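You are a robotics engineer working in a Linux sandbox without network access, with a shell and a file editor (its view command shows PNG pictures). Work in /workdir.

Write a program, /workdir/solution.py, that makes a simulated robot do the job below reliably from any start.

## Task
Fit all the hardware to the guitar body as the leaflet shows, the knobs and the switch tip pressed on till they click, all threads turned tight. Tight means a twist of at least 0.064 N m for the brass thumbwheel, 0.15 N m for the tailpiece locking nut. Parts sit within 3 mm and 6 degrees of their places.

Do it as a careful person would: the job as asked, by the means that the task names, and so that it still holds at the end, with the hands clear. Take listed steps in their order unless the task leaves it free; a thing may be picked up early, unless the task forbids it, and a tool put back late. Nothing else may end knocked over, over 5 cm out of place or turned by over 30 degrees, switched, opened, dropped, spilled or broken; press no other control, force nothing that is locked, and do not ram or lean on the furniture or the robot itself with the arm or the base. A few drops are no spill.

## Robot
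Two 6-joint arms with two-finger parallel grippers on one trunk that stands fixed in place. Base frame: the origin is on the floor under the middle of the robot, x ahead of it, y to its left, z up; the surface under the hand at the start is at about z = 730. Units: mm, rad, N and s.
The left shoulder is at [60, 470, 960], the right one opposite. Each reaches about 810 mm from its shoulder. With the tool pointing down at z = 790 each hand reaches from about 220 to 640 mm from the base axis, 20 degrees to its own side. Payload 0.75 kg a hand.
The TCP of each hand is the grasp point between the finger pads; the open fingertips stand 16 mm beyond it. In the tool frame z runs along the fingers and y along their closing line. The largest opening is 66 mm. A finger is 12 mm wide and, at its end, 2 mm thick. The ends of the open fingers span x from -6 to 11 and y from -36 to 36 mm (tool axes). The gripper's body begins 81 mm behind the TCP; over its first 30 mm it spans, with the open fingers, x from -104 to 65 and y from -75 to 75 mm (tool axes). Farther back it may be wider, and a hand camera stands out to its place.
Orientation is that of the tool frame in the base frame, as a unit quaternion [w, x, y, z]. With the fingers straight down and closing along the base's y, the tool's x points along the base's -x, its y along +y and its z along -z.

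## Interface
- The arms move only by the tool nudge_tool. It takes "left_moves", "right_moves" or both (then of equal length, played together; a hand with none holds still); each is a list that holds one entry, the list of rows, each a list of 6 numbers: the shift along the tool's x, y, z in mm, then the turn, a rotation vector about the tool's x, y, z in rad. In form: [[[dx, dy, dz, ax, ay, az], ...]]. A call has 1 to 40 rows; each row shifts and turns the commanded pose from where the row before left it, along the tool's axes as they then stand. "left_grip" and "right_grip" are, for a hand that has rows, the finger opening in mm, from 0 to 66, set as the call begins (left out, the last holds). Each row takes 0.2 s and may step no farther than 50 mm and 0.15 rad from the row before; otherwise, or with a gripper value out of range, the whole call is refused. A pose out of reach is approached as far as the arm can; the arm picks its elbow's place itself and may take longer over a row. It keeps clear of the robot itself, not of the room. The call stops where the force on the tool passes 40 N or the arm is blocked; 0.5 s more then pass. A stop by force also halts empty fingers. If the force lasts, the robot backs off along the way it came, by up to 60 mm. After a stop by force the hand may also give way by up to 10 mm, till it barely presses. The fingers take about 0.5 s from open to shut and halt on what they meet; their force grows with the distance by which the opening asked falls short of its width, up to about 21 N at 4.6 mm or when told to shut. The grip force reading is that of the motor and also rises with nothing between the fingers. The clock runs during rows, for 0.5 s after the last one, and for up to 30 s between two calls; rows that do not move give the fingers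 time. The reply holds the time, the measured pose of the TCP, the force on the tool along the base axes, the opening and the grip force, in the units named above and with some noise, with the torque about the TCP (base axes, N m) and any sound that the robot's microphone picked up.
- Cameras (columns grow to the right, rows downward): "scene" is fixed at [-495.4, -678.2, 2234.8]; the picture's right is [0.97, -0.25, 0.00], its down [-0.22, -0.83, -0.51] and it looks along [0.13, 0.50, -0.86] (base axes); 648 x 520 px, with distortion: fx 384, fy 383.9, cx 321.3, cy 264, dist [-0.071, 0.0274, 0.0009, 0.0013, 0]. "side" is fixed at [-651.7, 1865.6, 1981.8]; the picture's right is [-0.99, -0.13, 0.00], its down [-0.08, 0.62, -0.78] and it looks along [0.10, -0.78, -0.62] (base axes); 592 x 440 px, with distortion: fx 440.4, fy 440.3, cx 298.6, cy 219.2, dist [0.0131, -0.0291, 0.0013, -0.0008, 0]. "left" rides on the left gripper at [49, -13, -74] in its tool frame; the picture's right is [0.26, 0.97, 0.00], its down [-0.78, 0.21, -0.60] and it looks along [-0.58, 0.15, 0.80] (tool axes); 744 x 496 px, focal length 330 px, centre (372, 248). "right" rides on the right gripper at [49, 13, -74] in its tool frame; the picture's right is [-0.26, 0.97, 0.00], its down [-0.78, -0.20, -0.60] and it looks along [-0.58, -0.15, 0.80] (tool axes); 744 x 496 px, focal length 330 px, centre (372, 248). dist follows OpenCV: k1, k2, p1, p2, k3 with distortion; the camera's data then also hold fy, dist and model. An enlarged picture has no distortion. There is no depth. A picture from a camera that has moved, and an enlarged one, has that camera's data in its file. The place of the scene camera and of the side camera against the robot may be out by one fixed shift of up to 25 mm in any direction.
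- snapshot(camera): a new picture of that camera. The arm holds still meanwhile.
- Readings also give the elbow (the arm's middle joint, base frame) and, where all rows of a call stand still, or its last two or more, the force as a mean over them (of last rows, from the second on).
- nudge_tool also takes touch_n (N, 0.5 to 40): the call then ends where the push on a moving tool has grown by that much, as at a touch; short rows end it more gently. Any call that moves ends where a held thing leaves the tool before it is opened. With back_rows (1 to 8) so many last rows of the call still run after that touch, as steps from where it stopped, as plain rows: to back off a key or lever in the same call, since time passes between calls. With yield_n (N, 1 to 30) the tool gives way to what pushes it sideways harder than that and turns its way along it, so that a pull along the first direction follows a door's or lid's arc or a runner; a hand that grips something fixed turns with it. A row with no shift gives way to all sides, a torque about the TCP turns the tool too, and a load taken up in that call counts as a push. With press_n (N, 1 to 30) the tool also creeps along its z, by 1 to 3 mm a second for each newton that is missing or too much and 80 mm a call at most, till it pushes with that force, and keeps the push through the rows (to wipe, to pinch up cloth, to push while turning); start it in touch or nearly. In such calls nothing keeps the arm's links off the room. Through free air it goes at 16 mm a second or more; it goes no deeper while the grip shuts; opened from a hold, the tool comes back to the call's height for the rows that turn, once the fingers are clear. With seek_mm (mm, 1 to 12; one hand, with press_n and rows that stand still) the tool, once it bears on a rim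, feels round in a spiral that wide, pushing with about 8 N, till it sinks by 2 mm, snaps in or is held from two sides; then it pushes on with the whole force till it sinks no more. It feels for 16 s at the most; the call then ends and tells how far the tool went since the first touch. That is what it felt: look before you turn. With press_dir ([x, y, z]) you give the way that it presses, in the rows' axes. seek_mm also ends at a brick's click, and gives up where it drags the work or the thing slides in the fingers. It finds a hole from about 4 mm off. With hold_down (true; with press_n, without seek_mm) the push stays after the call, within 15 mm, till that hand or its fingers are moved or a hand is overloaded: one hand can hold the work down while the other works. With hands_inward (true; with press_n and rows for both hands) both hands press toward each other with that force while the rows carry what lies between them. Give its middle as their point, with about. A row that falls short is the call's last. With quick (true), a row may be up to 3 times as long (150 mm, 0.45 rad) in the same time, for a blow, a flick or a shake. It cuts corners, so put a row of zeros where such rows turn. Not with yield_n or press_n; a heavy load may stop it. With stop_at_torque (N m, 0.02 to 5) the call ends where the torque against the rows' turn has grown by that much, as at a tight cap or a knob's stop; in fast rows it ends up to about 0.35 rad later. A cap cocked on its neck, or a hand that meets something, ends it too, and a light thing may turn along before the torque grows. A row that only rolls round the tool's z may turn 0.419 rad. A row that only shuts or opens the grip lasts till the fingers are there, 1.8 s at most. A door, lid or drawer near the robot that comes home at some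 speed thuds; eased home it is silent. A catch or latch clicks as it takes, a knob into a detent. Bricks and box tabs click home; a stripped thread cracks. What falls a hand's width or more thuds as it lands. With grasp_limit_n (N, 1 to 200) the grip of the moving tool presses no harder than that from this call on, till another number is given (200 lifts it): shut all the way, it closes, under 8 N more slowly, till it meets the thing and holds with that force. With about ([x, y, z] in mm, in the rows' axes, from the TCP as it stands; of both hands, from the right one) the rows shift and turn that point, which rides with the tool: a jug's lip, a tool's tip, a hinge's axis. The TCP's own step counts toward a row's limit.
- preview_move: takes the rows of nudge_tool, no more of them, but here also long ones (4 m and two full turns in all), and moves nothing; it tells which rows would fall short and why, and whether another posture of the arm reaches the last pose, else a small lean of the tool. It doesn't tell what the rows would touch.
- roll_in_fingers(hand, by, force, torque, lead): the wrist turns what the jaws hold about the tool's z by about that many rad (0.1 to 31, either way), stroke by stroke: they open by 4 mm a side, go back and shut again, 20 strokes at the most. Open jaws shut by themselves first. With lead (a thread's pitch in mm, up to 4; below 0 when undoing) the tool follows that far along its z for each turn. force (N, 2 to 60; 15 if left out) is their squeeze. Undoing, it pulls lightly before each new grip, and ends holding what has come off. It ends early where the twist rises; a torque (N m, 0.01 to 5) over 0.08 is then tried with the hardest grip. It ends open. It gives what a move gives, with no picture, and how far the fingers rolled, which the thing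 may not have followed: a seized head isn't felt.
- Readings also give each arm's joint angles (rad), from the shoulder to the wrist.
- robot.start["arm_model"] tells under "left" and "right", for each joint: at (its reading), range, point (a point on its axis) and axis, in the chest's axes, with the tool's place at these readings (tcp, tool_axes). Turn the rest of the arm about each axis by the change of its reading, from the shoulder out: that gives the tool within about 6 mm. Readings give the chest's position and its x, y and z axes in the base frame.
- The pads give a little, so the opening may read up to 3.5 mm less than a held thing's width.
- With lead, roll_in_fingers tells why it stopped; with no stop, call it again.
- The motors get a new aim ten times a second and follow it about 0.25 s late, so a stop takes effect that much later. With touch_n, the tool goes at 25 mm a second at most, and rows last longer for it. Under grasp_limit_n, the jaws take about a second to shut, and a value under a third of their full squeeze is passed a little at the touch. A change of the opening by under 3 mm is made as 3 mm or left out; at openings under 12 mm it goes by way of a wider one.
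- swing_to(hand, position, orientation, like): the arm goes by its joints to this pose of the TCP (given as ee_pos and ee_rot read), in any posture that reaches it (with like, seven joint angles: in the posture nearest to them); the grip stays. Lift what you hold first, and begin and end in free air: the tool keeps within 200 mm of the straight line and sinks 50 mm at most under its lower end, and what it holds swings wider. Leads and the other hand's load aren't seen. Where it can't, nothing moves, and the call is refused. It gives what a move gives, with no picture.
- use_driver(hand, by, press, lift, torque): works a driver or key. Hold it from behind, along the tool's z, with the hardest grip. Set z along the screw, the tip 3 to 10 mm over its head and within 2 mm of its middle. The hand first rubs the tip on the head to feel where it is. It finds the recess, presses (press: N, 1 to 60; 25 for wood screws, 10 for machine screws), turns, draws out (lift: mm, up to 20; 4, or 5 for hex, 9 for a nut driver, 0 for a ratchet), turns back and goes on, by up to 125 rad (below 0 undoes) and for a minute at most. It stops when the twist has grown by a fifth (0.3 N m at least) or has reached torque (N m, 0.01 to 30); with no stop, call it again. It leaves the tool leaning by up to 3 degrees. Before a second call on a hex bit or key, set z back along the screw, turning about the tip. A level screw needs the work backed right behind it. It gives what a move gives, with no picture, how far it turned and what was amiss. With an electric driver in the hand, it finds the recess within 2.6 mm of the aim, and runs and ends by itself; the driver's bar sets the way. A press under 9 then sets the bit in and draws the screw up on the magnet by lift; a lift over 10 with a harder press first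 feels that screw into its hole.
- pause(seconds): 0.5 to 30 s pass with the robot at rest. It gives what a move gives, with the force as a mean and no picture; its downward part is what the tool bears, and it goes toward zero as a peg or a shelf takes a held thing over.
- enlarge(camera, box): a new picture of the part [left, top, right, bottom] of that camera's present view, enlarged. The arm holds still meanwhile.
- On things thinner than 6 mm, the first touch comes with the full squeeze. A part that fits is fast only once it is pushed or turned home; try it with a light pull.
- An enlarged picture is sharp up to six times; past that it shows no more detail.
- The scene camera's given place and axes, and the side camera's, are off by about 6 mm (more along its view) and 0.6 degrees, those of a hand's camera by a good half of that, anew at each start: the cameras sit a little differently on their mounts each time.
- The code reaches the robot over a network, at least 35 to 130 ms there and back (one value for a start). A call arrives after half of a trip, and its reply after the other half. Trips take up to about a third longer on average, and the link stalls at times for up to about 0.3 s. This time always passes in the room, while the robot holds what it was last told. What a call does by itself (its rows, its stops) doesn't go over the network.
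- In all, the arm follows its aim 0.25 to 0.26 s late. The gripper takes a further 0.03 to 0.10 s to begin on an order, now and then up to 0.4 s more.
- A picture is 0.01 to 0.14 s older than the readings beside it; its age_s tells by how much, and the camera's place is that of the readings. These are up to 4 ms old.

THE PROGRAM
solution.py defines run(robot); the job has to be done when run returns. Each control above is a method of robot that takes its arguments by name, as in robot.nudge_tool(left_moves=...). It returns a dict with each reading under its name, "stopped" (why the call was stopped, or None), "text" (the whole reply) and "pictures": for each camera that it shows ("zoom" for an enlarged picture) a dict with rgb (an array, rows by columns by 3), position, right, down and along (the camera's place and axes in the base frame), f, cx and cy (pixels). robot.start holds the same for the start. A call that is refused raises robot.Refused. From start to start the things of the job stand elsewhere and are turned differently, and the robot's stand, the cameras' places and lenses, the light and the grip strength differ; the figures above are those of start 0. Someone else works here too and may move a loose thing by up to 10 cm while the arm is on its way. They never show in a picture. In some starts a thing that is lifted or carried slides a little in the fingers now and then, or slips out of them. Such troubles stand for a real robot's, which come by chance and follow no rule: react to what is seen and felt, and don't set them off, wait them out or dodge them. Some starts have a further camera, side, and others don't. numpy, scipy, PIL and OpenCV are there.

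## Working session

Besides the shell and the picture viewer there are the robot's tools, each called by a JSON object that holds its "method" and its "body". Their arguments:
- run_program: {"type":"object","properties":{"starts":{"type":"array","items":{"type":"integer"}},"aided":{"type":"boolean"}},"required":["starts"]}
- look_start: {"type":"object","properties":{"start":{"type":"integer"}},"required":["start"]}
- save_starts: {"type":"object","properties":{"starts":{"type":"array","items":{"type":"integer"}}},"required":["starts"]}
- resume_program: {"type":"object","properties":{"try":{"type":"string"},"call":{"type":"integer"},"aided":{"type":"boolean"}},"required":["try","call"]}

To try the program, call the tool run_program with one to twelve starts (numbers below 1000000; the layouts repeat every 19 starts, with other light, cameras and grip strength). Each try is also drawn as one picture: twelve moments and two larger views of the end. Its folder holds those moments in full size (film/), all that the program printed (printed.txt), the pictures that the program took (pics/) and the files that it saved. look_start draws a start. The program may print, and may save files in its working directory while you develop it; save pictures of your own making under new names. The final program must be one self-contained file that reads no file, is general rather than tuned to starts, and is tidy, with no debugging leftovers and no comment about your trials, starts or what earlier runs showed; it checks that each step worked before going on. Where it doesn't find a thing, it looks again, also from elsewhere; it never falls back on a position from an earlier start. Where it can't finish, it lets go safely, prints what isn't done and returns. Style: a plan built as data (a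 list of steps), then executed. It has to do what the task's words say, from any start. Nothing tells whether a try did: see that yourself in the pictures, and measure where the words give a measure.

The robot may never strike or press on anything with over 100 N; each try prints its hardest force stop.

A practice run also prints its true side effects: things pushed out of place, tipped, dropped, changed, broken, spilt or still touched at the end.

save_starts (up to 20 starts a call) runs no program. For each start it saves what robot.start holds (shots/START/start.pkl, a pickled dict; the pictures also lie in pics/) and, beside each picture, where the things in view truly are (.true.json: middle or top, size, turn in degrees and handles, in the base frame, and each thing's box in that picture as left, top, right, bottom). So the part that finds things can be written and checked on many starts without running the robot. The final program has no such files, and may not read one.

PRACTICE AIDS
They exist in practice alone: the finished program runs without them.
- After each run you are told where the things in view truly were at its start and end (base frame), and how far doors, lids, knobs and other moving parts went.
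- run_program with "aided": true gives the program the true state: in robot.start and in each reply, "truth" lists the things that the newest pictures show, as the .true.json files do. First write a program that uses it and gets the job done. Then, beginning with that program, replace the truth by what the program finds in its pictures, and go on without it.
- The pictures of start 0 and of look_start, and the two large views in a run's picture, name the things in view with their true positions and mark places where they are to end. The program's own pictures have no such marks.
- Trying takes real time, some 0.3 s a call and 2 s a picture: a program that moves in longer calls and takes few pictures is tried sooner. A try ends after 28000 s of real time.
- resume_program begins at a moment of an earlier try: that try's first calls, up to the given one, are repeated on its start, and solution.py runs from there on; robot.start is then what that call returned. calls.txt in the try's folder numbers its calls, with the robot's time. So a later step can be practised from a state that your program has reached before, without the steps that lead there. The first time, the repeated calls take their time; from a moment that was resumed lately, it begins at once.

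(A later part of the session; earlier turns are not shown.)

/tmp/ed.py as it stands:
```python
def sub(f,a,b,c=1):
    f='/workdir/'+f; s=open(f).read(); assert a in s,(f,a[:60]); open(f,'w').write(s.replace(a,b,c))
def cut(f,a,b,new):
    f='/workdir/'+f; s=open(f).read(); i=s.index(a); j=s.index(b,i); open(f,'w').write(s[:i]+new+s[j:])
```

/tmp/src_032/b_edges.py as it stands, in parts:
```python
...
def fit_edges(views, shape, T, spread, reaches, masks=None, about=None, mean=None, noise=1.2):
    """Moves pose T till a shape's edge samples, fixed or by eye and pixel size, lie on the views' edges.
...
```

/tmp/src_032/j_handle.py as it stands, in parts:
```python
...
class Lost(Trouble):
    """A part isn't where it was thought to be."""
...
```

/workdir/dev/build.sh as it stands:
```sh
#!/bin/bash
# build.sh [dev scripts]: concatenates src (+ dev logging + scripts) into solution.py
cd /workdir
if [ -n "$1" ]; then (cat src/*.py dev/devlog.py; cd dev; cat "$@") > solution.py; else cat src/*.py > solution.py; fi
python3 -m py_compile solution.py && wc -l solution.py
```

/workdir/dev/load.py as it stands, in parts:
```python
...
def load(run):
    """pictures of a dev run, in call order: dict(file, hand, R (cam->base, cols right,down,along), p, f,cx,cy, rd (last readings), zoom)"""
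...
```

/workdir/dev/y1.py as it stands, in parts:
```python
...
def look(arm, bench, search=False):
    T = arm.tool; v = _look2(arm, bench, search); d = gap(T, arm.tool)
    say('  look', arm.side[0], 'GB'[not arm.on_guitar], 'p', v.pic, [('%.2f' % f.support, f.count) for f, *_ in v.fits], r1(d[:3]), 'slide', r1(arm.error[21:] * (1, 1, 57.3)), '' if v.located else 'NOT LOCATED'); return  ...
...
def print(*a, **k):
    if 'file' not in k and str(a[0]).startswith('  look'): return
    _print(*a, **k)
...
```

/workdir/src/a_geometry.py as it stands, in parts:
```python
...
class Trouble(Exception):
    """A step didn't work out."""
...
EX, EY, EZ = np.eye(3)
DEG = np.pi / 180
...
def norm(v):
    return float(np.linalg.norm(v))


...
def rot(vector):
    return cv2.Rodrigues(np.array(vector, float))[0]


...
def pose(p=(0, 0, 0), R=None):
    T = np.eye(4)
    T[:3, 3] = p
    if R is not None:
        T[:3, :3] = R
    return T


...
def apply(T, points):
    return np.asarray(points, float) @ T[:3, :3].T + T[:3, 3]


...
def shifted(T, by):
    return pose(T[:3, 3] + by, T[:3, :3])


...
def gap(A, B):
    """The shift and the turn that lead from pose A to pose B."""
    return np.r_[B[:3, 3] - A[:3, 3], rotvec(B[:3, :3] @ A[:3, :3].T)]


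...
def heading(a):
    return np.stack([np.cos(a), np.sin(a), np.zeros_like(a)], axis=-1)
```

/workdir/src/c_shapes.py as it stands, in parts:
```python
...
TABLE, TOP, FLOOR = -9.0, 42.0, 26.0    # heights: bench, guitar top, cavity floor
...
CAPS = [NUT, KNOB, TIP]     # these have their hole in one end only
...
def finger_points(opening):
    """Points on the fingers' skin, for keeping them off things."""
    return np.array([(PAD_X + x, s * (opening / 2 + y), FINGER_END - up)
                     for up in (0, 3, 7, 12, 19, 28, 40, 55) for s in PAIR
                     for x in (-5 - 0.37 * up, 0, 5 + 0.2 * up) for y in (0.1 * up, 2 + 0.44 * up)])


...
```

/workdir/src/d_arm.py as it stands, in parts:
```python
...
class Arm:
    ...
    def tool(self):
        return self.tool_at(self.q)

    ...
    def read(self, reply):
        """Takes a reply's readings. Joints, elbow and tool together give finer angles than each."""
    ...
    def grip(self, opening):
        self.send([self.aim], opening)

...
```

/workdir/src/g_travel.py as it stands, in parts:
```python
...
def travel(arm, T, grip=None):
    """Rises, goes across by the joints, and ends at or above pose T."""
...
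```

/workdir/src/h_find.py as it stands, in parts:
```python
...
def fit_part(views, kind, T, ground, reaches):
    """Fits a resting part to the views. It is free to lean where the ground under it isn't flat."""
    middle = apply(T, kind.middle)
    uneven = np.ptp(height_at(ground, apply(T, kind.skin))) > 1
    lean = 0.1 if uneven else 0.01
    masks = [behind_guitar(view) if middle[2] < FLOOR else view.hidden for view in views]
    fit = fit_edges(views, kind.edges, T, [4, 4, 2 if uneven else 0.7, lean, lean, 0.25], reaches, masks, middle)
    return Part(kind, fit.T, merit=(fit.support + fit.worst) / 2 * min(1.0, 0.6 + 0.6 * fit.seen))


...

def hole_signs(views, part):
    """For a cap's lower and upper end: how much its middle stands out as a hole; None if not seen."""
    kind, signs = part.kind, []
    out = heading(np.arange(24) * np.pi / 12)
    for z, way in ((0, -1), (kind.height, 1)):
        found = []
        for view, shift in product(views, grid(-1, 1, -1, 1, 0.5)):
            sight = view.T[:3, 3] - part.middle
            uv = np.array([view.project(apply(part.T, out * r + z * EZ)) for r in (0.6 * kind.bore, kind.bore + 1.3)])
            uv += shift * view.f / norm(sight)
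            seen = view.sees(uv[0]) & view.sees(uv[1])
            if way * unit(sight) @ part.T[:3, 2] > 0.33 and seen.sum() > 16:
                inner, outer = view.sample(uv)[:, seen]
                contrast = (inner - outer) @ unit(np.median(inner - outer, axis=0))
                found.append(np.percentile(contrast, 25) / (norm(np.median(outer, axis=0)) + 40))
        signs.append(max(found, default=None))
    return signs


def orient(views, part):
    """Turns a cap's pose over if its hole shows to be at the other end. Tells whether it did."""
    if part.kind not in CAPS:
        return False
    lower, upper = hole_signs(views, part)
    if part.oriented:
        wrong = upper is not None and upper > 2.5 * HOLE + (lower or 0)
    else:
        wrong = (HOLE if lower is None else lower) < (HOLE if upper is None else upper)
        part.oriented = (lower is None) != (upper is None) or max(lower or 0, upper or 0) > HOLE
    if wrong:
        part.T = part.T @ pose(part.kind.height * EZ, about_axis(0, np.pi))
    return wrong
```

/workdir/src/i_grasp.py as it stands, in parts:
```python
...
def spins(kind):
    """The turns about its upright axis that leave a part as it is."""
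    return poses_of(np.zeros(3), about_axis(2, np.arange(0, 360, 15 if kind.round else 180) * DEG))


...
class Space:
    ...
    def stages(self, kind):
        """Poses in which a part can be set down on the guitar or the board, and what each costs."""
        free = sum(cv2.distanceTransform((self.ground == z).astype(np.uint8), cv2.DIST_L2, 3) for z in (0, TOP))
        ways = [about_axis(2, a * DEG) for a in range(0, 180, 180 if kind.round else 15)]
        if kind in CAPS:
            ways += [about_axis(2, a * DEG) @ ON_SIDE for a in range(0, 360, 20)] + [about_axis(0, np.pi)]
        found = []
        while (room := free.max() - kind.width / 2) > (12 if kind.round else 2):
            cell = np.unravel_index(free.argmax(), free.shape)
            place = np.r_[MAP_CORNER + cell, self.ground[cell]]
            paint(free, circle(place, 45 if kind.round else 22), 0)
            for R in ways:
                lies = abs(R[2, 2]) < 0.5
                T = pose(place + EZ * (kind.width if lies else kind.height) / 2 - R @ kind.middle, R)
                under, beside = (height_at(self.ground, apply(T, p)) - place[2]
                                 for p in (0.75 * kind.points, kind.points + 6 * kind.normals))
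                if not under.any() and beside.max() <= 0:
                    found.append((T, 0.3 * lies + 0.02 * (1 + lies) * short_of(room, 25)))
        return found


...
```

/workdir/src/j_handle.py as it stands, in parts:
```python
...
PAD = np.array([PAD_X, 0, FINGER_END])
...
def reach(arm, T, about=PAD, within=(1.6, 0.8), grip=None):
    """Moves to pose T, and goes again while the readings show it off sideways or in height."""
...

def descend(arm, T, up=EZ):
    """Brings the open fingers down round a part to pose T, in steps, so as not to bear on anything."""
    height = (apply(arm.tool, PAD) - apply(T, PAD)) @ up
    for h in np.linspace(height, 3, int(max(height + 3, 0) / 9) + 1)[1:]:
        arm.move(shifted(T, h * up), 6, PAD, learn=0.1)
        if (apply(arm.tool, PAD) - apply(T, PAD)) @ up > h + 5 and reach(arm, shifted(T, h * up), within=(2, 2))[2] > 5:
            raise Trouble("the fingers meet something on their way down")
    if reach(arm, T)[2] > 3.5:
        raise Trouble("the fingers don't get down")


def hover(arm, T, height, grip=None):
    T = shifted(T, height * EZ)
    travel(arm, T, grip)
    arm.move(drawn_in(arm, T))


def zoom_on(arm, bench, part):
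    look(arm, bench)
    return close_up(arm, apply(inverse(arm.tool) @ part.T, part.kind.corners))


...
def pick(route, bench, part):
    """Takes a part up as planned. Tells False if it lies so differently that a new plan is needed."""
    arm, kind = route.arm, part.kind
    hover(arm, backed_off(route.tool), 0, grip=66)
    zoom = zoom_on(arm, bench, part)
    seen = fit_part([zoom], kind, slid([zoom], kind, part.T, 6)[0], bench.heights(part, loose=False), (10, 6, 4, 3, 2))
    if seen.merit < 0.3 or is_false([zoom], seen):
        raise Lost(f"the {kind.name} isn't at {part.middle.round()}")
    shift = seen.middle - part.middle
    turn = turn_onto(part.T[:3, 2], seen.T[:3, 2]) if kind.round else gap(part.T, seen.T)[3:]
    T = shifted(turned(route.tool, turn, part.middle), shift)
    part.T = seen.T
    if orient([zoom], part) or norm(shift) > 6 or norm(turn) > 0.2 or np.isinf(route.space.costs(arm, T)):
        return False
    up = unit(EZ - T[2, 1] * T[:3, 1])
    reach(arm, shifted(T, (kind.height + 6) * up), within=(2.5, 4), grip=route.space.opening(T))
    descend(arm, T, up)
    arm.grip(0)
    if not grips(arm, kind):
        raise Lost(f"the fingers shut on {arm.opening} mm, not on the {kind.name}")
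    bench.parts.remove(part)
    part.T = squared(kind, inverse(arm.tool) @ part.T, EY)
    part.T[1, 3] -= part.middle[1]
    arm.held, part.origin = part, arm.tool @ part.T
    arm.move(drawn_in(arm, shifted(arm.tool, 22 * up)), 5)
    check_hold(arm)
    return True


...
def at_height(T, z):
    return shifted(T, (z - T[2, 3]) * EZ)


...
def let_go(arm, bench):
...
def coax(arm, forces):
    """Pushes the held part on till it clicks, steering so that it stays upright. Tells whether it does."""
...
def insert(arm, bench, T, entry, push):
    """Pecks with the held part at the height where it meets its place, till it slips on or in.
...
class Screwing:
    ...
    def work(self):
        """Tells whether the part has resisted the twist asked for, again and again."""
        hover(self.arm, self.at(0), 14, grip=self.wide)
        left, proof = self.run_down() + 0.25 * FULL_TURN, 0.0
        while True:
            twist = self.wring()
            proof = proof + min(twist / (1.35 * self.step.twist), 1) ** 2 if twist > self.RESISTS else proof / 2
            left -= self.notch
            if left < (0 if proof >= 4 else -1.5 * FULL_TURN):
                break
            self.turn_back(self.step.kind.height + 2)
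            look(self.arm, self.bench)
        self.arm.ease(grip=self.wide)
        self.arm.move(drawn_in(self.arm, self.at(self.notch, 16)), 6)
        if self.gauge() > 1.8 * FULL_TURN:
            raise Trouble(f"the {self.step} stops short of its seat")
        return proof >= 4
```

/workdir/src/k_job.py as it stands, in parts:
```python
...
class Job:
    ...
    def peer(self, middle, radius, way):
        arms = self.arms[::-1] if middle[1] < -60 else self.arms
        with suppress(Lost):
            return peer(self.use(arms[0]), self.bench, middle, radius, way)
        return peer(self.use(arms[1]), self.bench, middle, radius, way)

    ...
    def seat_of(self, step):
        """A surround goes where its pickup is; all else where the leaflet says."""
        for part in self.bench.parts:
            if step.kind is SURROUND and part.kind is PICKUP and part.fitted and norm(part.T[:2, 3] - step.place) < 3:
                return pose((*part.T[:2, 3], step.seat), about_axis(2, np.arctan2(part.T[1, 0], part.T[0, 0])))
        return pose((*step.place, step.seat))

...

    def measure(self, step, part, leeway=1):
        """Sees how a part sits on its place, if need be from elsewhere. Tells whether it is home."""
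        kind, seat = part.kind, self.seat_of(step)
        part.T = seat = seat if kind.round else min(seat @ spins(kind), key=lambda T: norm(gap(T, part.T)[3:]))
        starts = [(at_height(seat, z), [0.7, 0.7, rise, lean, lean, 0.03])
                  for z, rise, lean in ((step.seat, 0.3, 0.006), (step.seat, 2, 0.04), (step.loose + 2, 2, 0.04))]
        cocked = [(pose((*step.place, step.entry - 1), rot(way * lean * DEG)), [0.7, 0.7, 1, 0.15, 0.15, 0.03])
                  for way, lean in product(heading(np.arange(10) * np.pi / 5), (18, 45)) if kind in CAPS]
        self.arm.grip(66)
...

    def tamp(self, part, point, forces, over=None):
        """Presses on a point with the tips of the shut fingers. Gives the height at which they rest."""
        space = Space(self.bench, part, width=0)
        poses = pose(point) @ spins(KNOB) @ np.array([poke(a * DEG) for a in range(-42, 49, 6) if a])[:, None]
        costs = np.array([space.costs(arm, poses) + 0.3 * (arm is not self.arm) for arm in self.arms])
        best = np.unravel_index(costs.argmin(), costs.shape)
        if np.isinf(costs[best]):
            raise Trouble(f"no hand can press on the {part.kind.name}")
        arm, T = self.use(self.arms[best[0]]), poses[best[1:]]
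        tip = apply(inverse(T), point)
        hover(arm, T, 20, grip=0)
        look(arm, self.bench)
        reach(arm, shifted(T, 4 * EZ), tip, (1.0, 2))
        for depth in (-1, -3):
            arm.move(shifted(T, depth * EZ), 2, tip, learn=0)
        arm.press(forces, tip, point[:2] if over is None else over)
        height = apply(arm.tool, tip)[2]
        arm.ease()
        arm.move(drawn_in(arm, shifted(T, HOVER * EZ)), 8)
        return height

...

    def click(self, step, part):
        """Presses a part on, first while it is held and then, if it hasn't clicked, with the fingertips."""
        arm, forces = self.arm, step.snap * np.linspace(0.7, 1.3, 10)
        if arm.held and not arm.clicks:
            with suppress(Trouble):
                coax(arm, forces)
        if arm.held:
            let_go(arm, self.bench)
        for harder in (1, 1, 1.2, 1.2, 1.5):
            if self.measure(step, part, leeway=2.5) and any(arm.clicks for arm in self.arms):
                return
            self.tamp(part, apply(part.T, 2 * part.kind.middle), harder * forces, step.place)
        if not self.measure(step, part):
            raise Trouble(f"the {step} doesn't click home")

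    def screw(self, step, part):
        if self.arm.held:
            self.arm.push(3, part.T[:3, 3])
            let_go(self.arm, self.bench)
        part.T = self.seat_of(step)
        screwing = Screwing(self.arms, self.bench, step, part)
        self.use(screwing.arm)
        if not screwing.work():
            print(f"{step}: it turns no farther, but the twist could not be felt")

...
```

View /tmp/m.png

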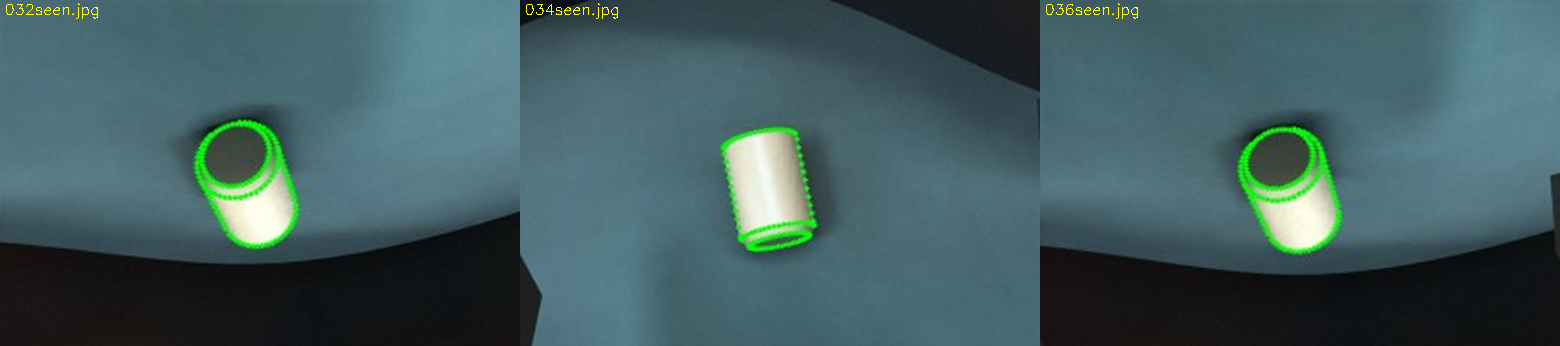

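```bash
cd /workdir/runs; for s in 351 345; do echo "=== $s"; grep "^\[" 034_start$s/detail.txt | awk '/measure/{exit} /INSERT/{p=1} p{print}' | grep -v look | sed 's/sup/s/; s/ w [0-9.]* p [0-9]*//; s/^\[[0-9]* [0-9]*s\] *//' | cut -c1-125 | head -36; done
```

```text
=== 351
INSERT tilt 35
hold [0.1, 0.1, -0.5] [-0.0, -0.5, 0.0] s 0.82 [85.9, -133.7, 67.0] T[84.0, -134.0, 67.5] t0 [None, 0.12]
bring [88.0, -134.0, 62.0] miss [0.9, 1.6, 2.5] z 64.5 Fz 3  T[87.0, -133.0, 64.5] t0
bring [88.0, -134.0, 55.8] miss [1.4, 0.4, 2.4] z 58.2 Fz 4  T[88.0, -134.0, 58.5] t1
hold [-0.4, -0.0, 0.5] [0.0, -0.5, -0.0] s 0.90 [89.9, -133.3, 58.0] T[88.0, -134.0, 58.5] t1 [None, 0.1]
press 3.2 [0.1, 0.1] [89.6, -133.3, 64.6] F [-2.0, -1.0, 5.0]  T[88.0, -134.0, 57.5] t1
hold [0.0, -0.0, -0.0] [-0.0, 0.0, 0.0] s 0.91 [89.7, -133.2, 57.2] T[88.0, -134.0, 57.5] t1 [None, 0.1]
press 4.2 [0.1, 0.1] [89.8, -133.1, 63.8] F [0.0, 1.0, 6.0]  T[88.0, -134.0, 56.5] t1
hold [0.1, 0.0, -0.3] [0.1, -0.3, -0.1] s 0.88 [89.6, -133.2, 56.5] T[88.0, -134.0, 56.5] t1 [None, 0.08]
press 5.1 [0.1, 0.1] [89.3, -133.4, 63.9] F [-5.0, -4.0, 7.0]  T[88.0, -134.0, 56.5] t0
hold [-0.0, 0.0, 0.3] [-0.2, 0.8, 0.1] s 0.88 [89.6, -133.2, 56.1] T[88.0, -134.0, 56.5] t0 [None, 0.0]
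press 6.1 [0.0, 0.0] [89.5, -133.5, 63.1] F [15.0, 9.0, 2.0]  T[88.0, -134.0, 56.5] t0
hold [-0.0, -0.0, 0.1] [-0.1, 0.0, 0.0] s 0.87 [89.6, -133.5, 55.5] T[88.0, -134.0, 56.5] t0 [None, -0.02]
press 7.0 [-0.0, 0.0] [89.4, -133.5, 63.1] F [15.0, 10.0, 4.0]  T[88.0, -134.0, 56.5] t1
hold [0.1, 0.0, -0.2] [0.0, -0.3, -0.0] s 0.83 [89.2, -133.5, 55.7] T[88.0, -134.0, 56.5] t1 [None, 0.08]
press 8.0 [0.1, 0.1] [89.3, -133.6, 62.8] F [-4.0, -3.0, 10.0]  T[88.0, -134.0, 55.5] t1
hold [-0.0, -0.0, 0.1] [-0.1, 0.2, 0.1] s 0.83 [89.5, -133.5, 55.2] T[88.0, -134.0, 55.5] t1 [None, -0.03]
press 7.7 [0.0, 0.0] [89.7, -133.6, 62.1] F [4.0, 2.0, 7.0]  T[88.0, -134.0, 54.5] t1
hold [-0.1, -0.0, 0.1] [0.0, -0.2, -0.0] s 0.86 [89.8, -133.5, 54.6] T[88.0, -134.0, 54.5] t1 [None, -0.03]
press 8.4 [0.1, 0.0] [89.6, -133.5, 61.2] F [1.0, 1.0, 9.0]  T[88.0, -134.0, 54.5] t1
hold [-0.1, -0.0, 0.2] [-0.0, 0.1, 0.0] s 0.86 [89.8, -133.3, 53.6] T[88.0, -134.0, 54.5] t1 [None, -0.02]
press 9.2 [0.0, 0.0] [89.8, -133.5, 61.0] F [14.0, 8.0, 4.0]  T[88.0, -134.0, 54.5] t1
hold [0.0, 0.0, -0.0] [-0.0, -0.0, 0.0] s 0.84 [89.8, -133.4, 53.5] T[88.0, -134.0, 54.5] t1 [None, -0.04]
press 9.9 [0.0, 0.0] [89.7, -133.5, 61.0] F [16.0, 10.0, 5.0]  T[88.0, -134.0, 54.5] t1
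hold [-0.0, 0.0, 0.0] [-0.1, -0.0, 0.0] s 0.86 [89.8, -133.4, 53.5] T[88.0, -134.0, 54.5] t1 [None, -0.02]
press 10.6 [0.0, 0.0] [89.7, -133.5, 60.8] F [16.0, 9.0, 4.0]  T[88.0, -134.0, 54.5] t1
hold [-0.0, 0.0, -0.0] [-0.0, -0.3, 0.0] s 0.86 [89.7, -133.4, 53.3] T[88.0, -134.0, 54.5] t1 [None, -0.04]
press 11.4 [0.1, 0.1] [89.4, -133.6, 60.9] F [9.0, 5.0, 10.0]  T[88.0, -134.0, 53.5] t2
hold [-0.2, 0.1, 0.2] [-0.3, -0.7, 0.2] s 0.87 [89.7, -133.3, 53.4] T[88.0, -134.0, 53.5] t2 [None, -0.04]
press 12.1 [0.1, 0.1] [89.6, -133.6, 60.2] F [10.0, 5.0, 12.0]  T[88.0, -134.0, 53.5] t2
hold [-0.1, -0.0, 0.2] [-0.0, -0.1, 0.0] s 0.82 [89.9, -133.4, 52.6] T[88.0, -134.0, 53.5] t2 [None, -0.01]
press 12.8 [0.1, 0.1] [89.5, -133.8, 59.9] F [19.0, 10.0, 6.0]  T[87.0, -134.0, 53.5] t2
hold [-0.2, -0.0, 0.2] [0.0, -0.9, -0.0] s 0.84 [89.9, -133.5, 52.4] T[87.0, -134.0, 53.5] t2 [None, -0.03]
press 13.6 [0.2, 0.2] [89.4, -133.8, 59.8] F [22.0, 13.0, 6.0]  T[87.0, -134.0, 53.5] t3
hold [-0.1, -0.0, -0.1] [0.1, -1.0, -0.0] s 0.79 [89.7, -133.6, 52.4] T[87.0, -134.0, 53.5] t3 [None, -0.02]
press 14.3 [0.3, 0.2] [89.3, -133.8, 60.0] F [13.0, 7.0, 5.0]  T[87.0, -135.0, 53.5] t4
=== 345
INSERT tilt -25
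hold [-0.1, -0.0, 0.1] [0.0, 0.0, 0.0] s 0.78 [87.4, -135.5, 65.6] T[88.0, -136.0, 65.5] t1 [None, -0.04]
bring [88.0, -134.0, 62.0] miss [-0.7, 0.4, 0.0] z 62.0 Fz 2  T[88.0, -134.0, 61.5] t0
bring [88.0, -134.0, 55.8] miss [0.9, 0.3, 2.7] z 58.5 Fz 8  T[89.0, -134.0, 58.5] t1
hold [-0.3, -0.0, -0.1] [0.1, -1.9, 0.1] s 0.90 [88.7, -134.0, 58.5] T[89.0, -134.0, 58.5] t1 [None, -0.01]
press 3.2 [-0.1, -0.2] [87.9, -134.2, 65.0] F [10.0, 6.0, 2.0]  T[88.0, -134.0, 57.5] t2
hold [-0.0, 0.0, -0.0] [0.0, -0.2, 0.0] s 0.87 [87.8, -134.4, 57.5] T[88.0, -134.0, 57.5] t2 [None, -0.03]
press 4.2 [-0.1, -0.2] [87.8, -134.3, 64.4] F [16.0, 9.0, -2.0]  T[88.0, -134.0, 56.5] t2
hold [-0.0, -0.0, -0.0] [0.0, -0.0, 0.0] s 0.91 [87.7, -134.5, 56.9] T[88.0, -134.0, 56.5] t2 [None, -0.03]
press 5.1 [-0.1, -0.2] [87.7, -134.1, 64.5] F [13.0, 7.0, -1.0]  T[88.0, -134.0, 56.5] t2
hold [0.0, -0.0, -0.0] [0.0, -0.0, 0.0] s 0.89 [87.5, -134.3, 57.0] T[88.0, -134.0, 56.5] t2 [None, -0.04]
press 6.1 [-0.1, -0.2] [87.4, -134.3, 65.9] F [-5.0, -0.0, 1.0]  T[88.0, -134.0, 58.5] t2
hold [0.0, -0.0, 0.0] [0.0, 0.1, 0.0] s 0.87 [87.2, -134.5, 58.4] T[88.0, -134.0, 58.5] t2 [None, -0.0]
press 7.0 [-0.1, -0.2] [87.4, -134.2, 65.8] F [15.0, 9.0, -0.0]  T[88.0, -134.0, 58.5] t1
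hold [0.0, -0.0, 0.1] [0.0, 0.3, 0.0] s 0.83 [87.3, -134.4, 58.2] T[88.0, -134.0, 58.5] t1 [None, -0.04]
press 8.0 [-0.0, -0.1] [87.4, -134.4, 65.8] F [-5.0, -2.0, 8.0]  T[88.0, -134.0, 58.5] t1
hold [0.2, 0.0, -0.0] [0.0, 0.5, 0.0] s 0.84 [87.4, -134.5, 58.5] T[88.0, -134.0, 58.5] t1 [None, -0.04]
hold [-0.1, -0.0, 0.1] [-0.0, 0.1, -0.0] s 0.83 [87.5, -133.7, 67.2] T[88.0, -134.0, 67.5] t1 [None, -0.0]
bring [88.0, -134.0, 62.0] miss [-0.9, -0.2, -1.5] z 60.5 Fz 4  T[87.0, -134.0, 60.5] t1
bring [88.0, -134.0, 55.8] miss [0.1, -0.0, 2.2] z 58.0 Fz 5  T[88.0, -134.0, 57.5] t1
hold [0.3, -0.0, -0.1] [0.0, 0.9, 0.0] s 0.80 [88.2, -133.9, 58.2] T[88.0, -134.0, 57.5] t1 [None, -0.05]
press 3.2 [0.1, 0.0] [87.9, -134.3, 64.5] F [-7.0, -4.0, 5.0]  T[88.0, -134.0, 57.5] t1
hold [-0.0, -0.0, 0.1] [0.0, 0.2, 0.0] s 0.80 [88.0, -134.3, 57.0] T[88.0, -134.0, 57.5] t1 [None, -0.04]
press 4.2 [0.1, 0.0] [87.9, -134.3, 64.4] F [16.0, 8.0, 0.0]  T[88.0, -134.0, 56.5] t1
hold [0.0, -0.0, -0.0] [0.1, 0.0, 0.0] s 0.81 [87.9, -134.3, 56.9] T[88.0, -134.0, 56.5] t1 [None, -0.04]
press 5.1 [0.1, 0.0] [87.8, -134.4, 64.1] F [9.0, 5.0, 2.0]  T[88.0, -134.0, 56.5] t1
hold [-0.0, -0.0, 0.0] [0.1, 0.0, 0.0] s 0.84 [87.9, -134.3, 56.6] T[88.0, -134.0, 56.5] t1 [None, -0.04]
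press 6.1 [0.1, 0.0] [87.8, -134.5, 64.0] F [13.0, 8.0, 3.0]  T[88.0, -134.0, 56.5] t1
hold [0.0, 0.0, -0.1] [0.0, -0.0, 0.0] s 0.74 [87.9, -134.4, 56.6] T[88.0, -134.0, 56.5] t1 [None, -0.05]
press 7.0 [0.1, 0.0] [87.9, -134.4, 62.1] F [-10.0, -4.0, 6.0]  T[88.0, -134.0, 54.5] t1
hold [-0.0, 0.0, 0.0] [-0.1, 0.0, -0.0] s 0.74 [88.0, -134.4, 54.6] T[88.0, -134.0, 54.5] t1 [None, -0.04]
press 8.0 [0.1, 0.0] [87.8, -134.4, 62.1] F [19.0, 11.0, 2.0]  T[88.0, -134.0, 54.5] t1
hold [-0.0, 0.0, 0.0] [-0.1, -0.0, -0.0] s 0.73 [87.9, -134.4, 54.5] T[88.0, -134.0, 54.5] t1 [None, -0.05]
press 7.7 [0.1, -0.0] [87.8, -134.4, 61.5] F [-3.0, -1.0, 8.0]  T[88.0, -134.0, 53.5] t1
hold [-0.0, -0.0, 0.1] [-0.0, 0.0, -0.0] s 0.75 [87.9, -134.5, 53.9] T[88.0, -134.0, 53.5] t1 [None, -0.05]
press 8.4 [0.1, -0.1] [87.7, -134.5, 61.2] F [20.0, 12.0, 2.0]  T[88.0, -134.0, 53.5] t2
```

```bash
cd /workdir; cat > /tmp/e2.py <<'E'
import sys; sys.path.insert(0,'/tmp')
from ed import *
sub('src/h_find.py','def hole_signs(views, part):','def hole_signs(views, part, squarely=0.33):')
sub('src/h_find.py','part.T[:3, 2] > 0.33 and','part.T[:3, 2] > squarely and')
sub('src/h_find.py','''    lower, upper = hole_signs(views, part)
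    if part.oriented:''','''    lower, upper = hole_signs(views, part, 0.55 if part.oriented else 0.33)
    if part.oriented:''')
sub('src/h_find.py','[4, 4, 2 if uneven else 0.7, lean','[4, 4, 2 if uneven else 0.3 if kind.round else 0.7, lean')
sub('src/i_grasp.py','found.append((T, 0.3 * lies + ','found.append((T, 0.3 * lies + 0.5 * (place[2] < TOP) + ')
sub('src/j_handle.py','''def descend(arm, T, up=EZ):
    """Brings the open fingers down round a part to pose T, in steps, so as not to bear on anything."""
''','''def descend(arm, T, up=EZ, short=3.5):
    """Brings the open fingers down round a part to pose T, or that short of it, in steps so as not to bear on anything."""
''')
sub('src/j_handle.py','''        if (apply(arm.tool, PAD) - apply(T, PAD)) @ up > h + 5 and reach(arm, shifted(T, h * up), within=(2, 2))[2] > 5:
            raise Trouble("the fingers meet something on their way down")
    if reach(arm, T)[2] > 3.5:
''','''        if (apply(arm.tool, PAD) - apply(T, PAD)) @ up > h + 5:
            if reach(arm, shifted(T, h * up), within=(2, 2))[2] > max(5, short - h):
                raise Trouble("the fingers meet something on their way down")
    if reach(arm, T)[2] > short:
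''')
sub('src/j_handle.py','''    descend(arm, T, up)
''','''    overlap = apply(part.T, kind.corners)[:, 2].max() - apply(T, finger_points(kind.width))[:, 2].min()
    descend(arm, T, up, np.clip(overlap - 4, 3.5, 7))
''')
sub('src/j_handle.py','''def hover(arm, T, height, grip=None):
    T = shifted(T, height * EZ)
    travel(arm, T, grip)
''','''def hover(arm, bench, T, height, grip=None):
    T = shifted(T, height * EZ)
    travel(arm, T, grip)
    if arm.tool[2, 3] > T[2, 3] + 25:
        look(arm, bench)
''')
for f in ('j_handle','k_job'):
    s=open(f'/workdir/src/{f}.py').read()
    s=s.replace('    hover(arm, ','    hover(arm, self.bench, ' if f=='k_job' else '    hover(arm, bench, ').replace('hover(self.arm, ','hover(self.arm, self.bench, ')
    open(f'/workdir/src/{f}.py','w').write(s)
cut('src/k_job.py','    def measure(self','    def tamp(','''    def close_ups(self, part):
        """Enlarged pictures of a part, one after another: from where the hand is, then from elsewhere."""
        self.arm.grip(66)
        if norm(apply(self.arm.tool, PAD) - part.middle) < 75:
            yield zoom_on(self.arm, self.bench, part)
        for way in (EY, -EX):
            yield self.peer(part.middle, 0.6 * part.kind.length + 12, 0.8 * way - EZ)

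    def measure(self, step, part):
        """Sees how a part sits on its place. Tells whether it is home."""
        kind, seat = part.kind, self.seat_of(step)
        part.T = seat = seat if kind.round else min(seat @ spins(kind), key=lambda T: norm(gap(T, part.T)[3:]))
        home, near, far = [0.7, 0.7, 0.3, 0.006, 0.006, 0.03], (5, 3, 2), (16, 10, 6, 4, 3, 2)
        starts = [(seat, home, near), (seat, home, far)]
        starts += [(at_height(seat, z), [0.7, 0.7, 2, 0.04, 0.04, 0.03], far) for z in (step.seat, step.loose + 2)]
        cocked = [pose((*step.place, step.entry - 1), rot(way * lean * DEG))
                  for way, lean in product(heading(np.arange(10) * np.pi / 5), (18, 45)) if kind in CAPS]
        for zoom in self.close_ups(part):
            fits = [fit_edges([zoom], kind.edges, *start) for start in starts]
            fit = max(fits, key=lambda f: f.support + 0.06 * (f is fits[0] or f is fits[1]))
            if fit.support < 0.55:
                fits = [fit_edges([zoom], kind.edges, T, [0.7, 0.7, 1, 0.15, 0.15, 0.03], far[1:]) for T in cocked]
                fit = max([fit] + fits, key=lambda f: f.support + 0.25 * (f is fit))
            if fit.support > 0.4:
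                break
        else:
            raise Lost(f"the {step} isn't to be seen there")
        off, part.T = gap(seat, fit.T), fit.T
        self.dev = zoom, fit, off
        if part.T[2, 2] < 0.96:
            raise Trouble(f"the {step} sits askew")
        return norm(off[:2]) < 2.2 and abs(off[2]) < 1.5 and norm(off[3:5]) < 4 * DEG

''')
cut('src/k_job.py','    def click(self','    def screw(','''    def click(self, step, part):
        """Presses a part on, first while it is held and then, if it hasn't clicked, with the fingertips."""
        forces = step.snap * np.linspace(0.75, 1.55, 9)
        if self.arm.held and not self.arm.clicks:
            with suppress(Trouble):
                coax(self.arm, forces)
        if self.arm.held:
            let_go(self.arm, self.bench)
        for harder in (1, 1, 1.15, 1.3, None):
            home = self.measure(step, part)
            if any(arm.clicks for arm in self.arms) or home and not harder:
                return
            if harder:
                self.tamp(part, apply(part.T, 2 * part.kind.middle), harder * forces, step.place)
        raise Trouble(f"the {step} doesn't click home")

''')
E
python3 /tmp/e2.py; grep -n "hover(" src/*.py | cut -c1-130; cd runs/032_start1008; grep "^\[" detail.txt | grep -v "  look" | awk '/STEP bridge/{p=1} p{print}' | head -14 | cut -c1-200; ls pics | grep png | tr '\n' ' ' | cut -c1-900; cd ../../dev; python3 - <<E
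import pickle,numpy as np
L=pickle.load(open('../runs/032_start1008/log.pkl','rb'))
last=None
for e in L:
    if e[0]=='call':
        for t in e[4].get('truth',[]) or []:
            if 'bridge' in t['name']:
                c=(list(map(float,np.array(t['centre'])-(449,50,739))),t['tilt'],t['yaw'])
                if c!=last: print(e[1],c); last=c
E
```

```text
src/j_handle.py:30:def hover(arm, bench, T, height, grip=None):
src/j_handle.py:54:    hover(arm, bench, backed_off(route.tool), 0, grip=66)
src/j_handle.py:138:    hover(arm, bench, T @ inverse(part.T), 14)
src/j_handle.py:166:    hover(arm, bench, mouth @ inverse(part.T), 10)
src/j_handle.py:266:        hover(self.arm, self.bench, self.at(0), 14, grip=self.wide)
src/k_job.py:215:        hover(arm, self.bench, T, 20, grip=0)
[396 778s] STEP bridge at (0, 48)
[396 778s]  PICK bridge [82.9, 289.9, 11.2] left tilt -5 cost 2.1
[401 790s]   seen bridge [83.3, 289.5, 11.6] [-0.02, -0.01, 1.0] merit 0.80 p 44
[402 792s]   reach [-0.7, 0.6, -3.7] n 1
[404 795s]   reach [-0.7, 0.0, 0.5] n 1
[407 798s]   hold [-0.2, -0.0, 0.1] [0.5, -0.5, 0.1] sup 0.76 w 13.0 p 45 [81.2, 289.2, 24.3] T[81.0, 290.0, 24.5] t0
[407 798s]  INSERT tilt -5
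[410 804s] RECOVER the left arm was stopped: stopped in row 8 (left hand): the held thing left the tool; the commanded pose is now the measured one
[411 805s] STEP bridge at (0, 48)
[421 841s]   identify [10.9, 37.7, 50.9] -> white knob [10.6, 33.4, 54.2] [1.0, -0.01, -0.0] 0.18 [0.02, None]
[427 858s]   identify [10.6, 33.4, 54.2] ->  switch tip [10.4, 27.8, 45.4] [0.01, 1.0, -0.08] 0.36 [None, None]
[427 858s]  SEARCH [] missing ['bridge']
[441 895s]  SEARCH [] missing ['bridge']
[451 942s]  SEARCH [] missing ['bridge']
000_left.png 000_right.png 000_scene.png 000_side.png 005_left.png 007_left.png 010_left.png 012_left.png 015_left.png 017_left.png 020_left.png 022_left.png 025_left.png 028_left.png 031_left.png 033_left.png 038_right.png 041_right.png 043_right.png 046_right.png 049_right.png 051_right.png 054_right.png 057_right.png 062_left.png 063_zoom.png 070_zoom.png 075_left.png 076_zoom.png 080_zoom.png 093_left.png 1028_left.png 1032_left.png 1033_zoom.png 1042_zoom.png 1046_left.png 1047_zoom.png 1051_zoom.png 1059_left.png 1084_left.png 1105_left.png 1122_left.png 119_left.png 1200_left.png 1204_left.png 1205_zoom.png 1213_zoom.png 1217_left.png 1218_zoom.png 1225_zoom.png 1235_left.png 1236_zoom.png 1239_left.png 1240_zoom.png 1247_zoom.png 1251_left.png 1252_zoom.png 1259_zoom.png 1269_left.png 1270_zoom.png 1273_left.png 1274_zoom.png 1282_zoom.png 1287_left.png 1288_zoom.png 1295_zoom.pn
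1 ([83.0, 290.0, 13.0], 0, 0.0)
405 ([84.0, 290.0, 14.0], 0, 0.0)
406 ([81.0, 290.0, 31.0], 0, 0.0)
408 ([82.0, 290.0, 92.0], 1, 0.0)
409 ([72.0, 219.0, 32.0], 57, 3.0)
596 ([72.0, 219.0, 32.0], 57, 4.0)
644 ([72.0, 220.0, 32.0], 57, 4.0)
675 ([72.0, 220.0, 32.0], 58, 4.0)
677 ([72.0, 220.0, 32.0], 58, 5.0)
707 ([71.0, 220.0, 32.0], 58, 5.0)
722 ([71.0, 220.0, 32.0], 59, 5.0)
723 ([71.0, 220.0, 32.0], 59, 6.0)
737 ([71.0, 220.0, 31.0], 59, 6.0)
738 ([71.0, 220.0, 31.0], 59, 7.0)
739 ([71.0, 220.0, 31.0], 60, 7.0)
764 ([71.0, 220.0, 31.0], 60, 8.0)
765 ([71.0, 220.0, 31.0], 61, 8.0)
767 ([71.0, 220.0, 31.0], 61, 9.0)
769 ([71.0, 220.0, 31.0], 62, 9.0)
793 ([71.0, 220.0, 31.0], 62, 10.0)
797 ([71.0, 220.0, 31.0], 63, 11.0)
798 ([71.0, 221.0, 31.0], 63, 11.0)
799 ([70.0, 221.0, 31.0], 64, 12.0)
801 ([70.0, 221.0, 31.0], 64, 13.0)
802 ([44.0, 229.0, 10.0], 131, 134.0)
803 ([43.0, 229.0, 7.0], 118, 124.0)
849 ([43.0, 228.0, 7.0], 117, 124.0)
```

```bash
cd /workdir; dev/build.sh y1.py; python3 -c "import ast;ast.parse(open('/workdir/solution.py').read())"; rm -rf /tmp/src_035; cp -r src /tmp/src_035
```

```text
2391 solution.py
```

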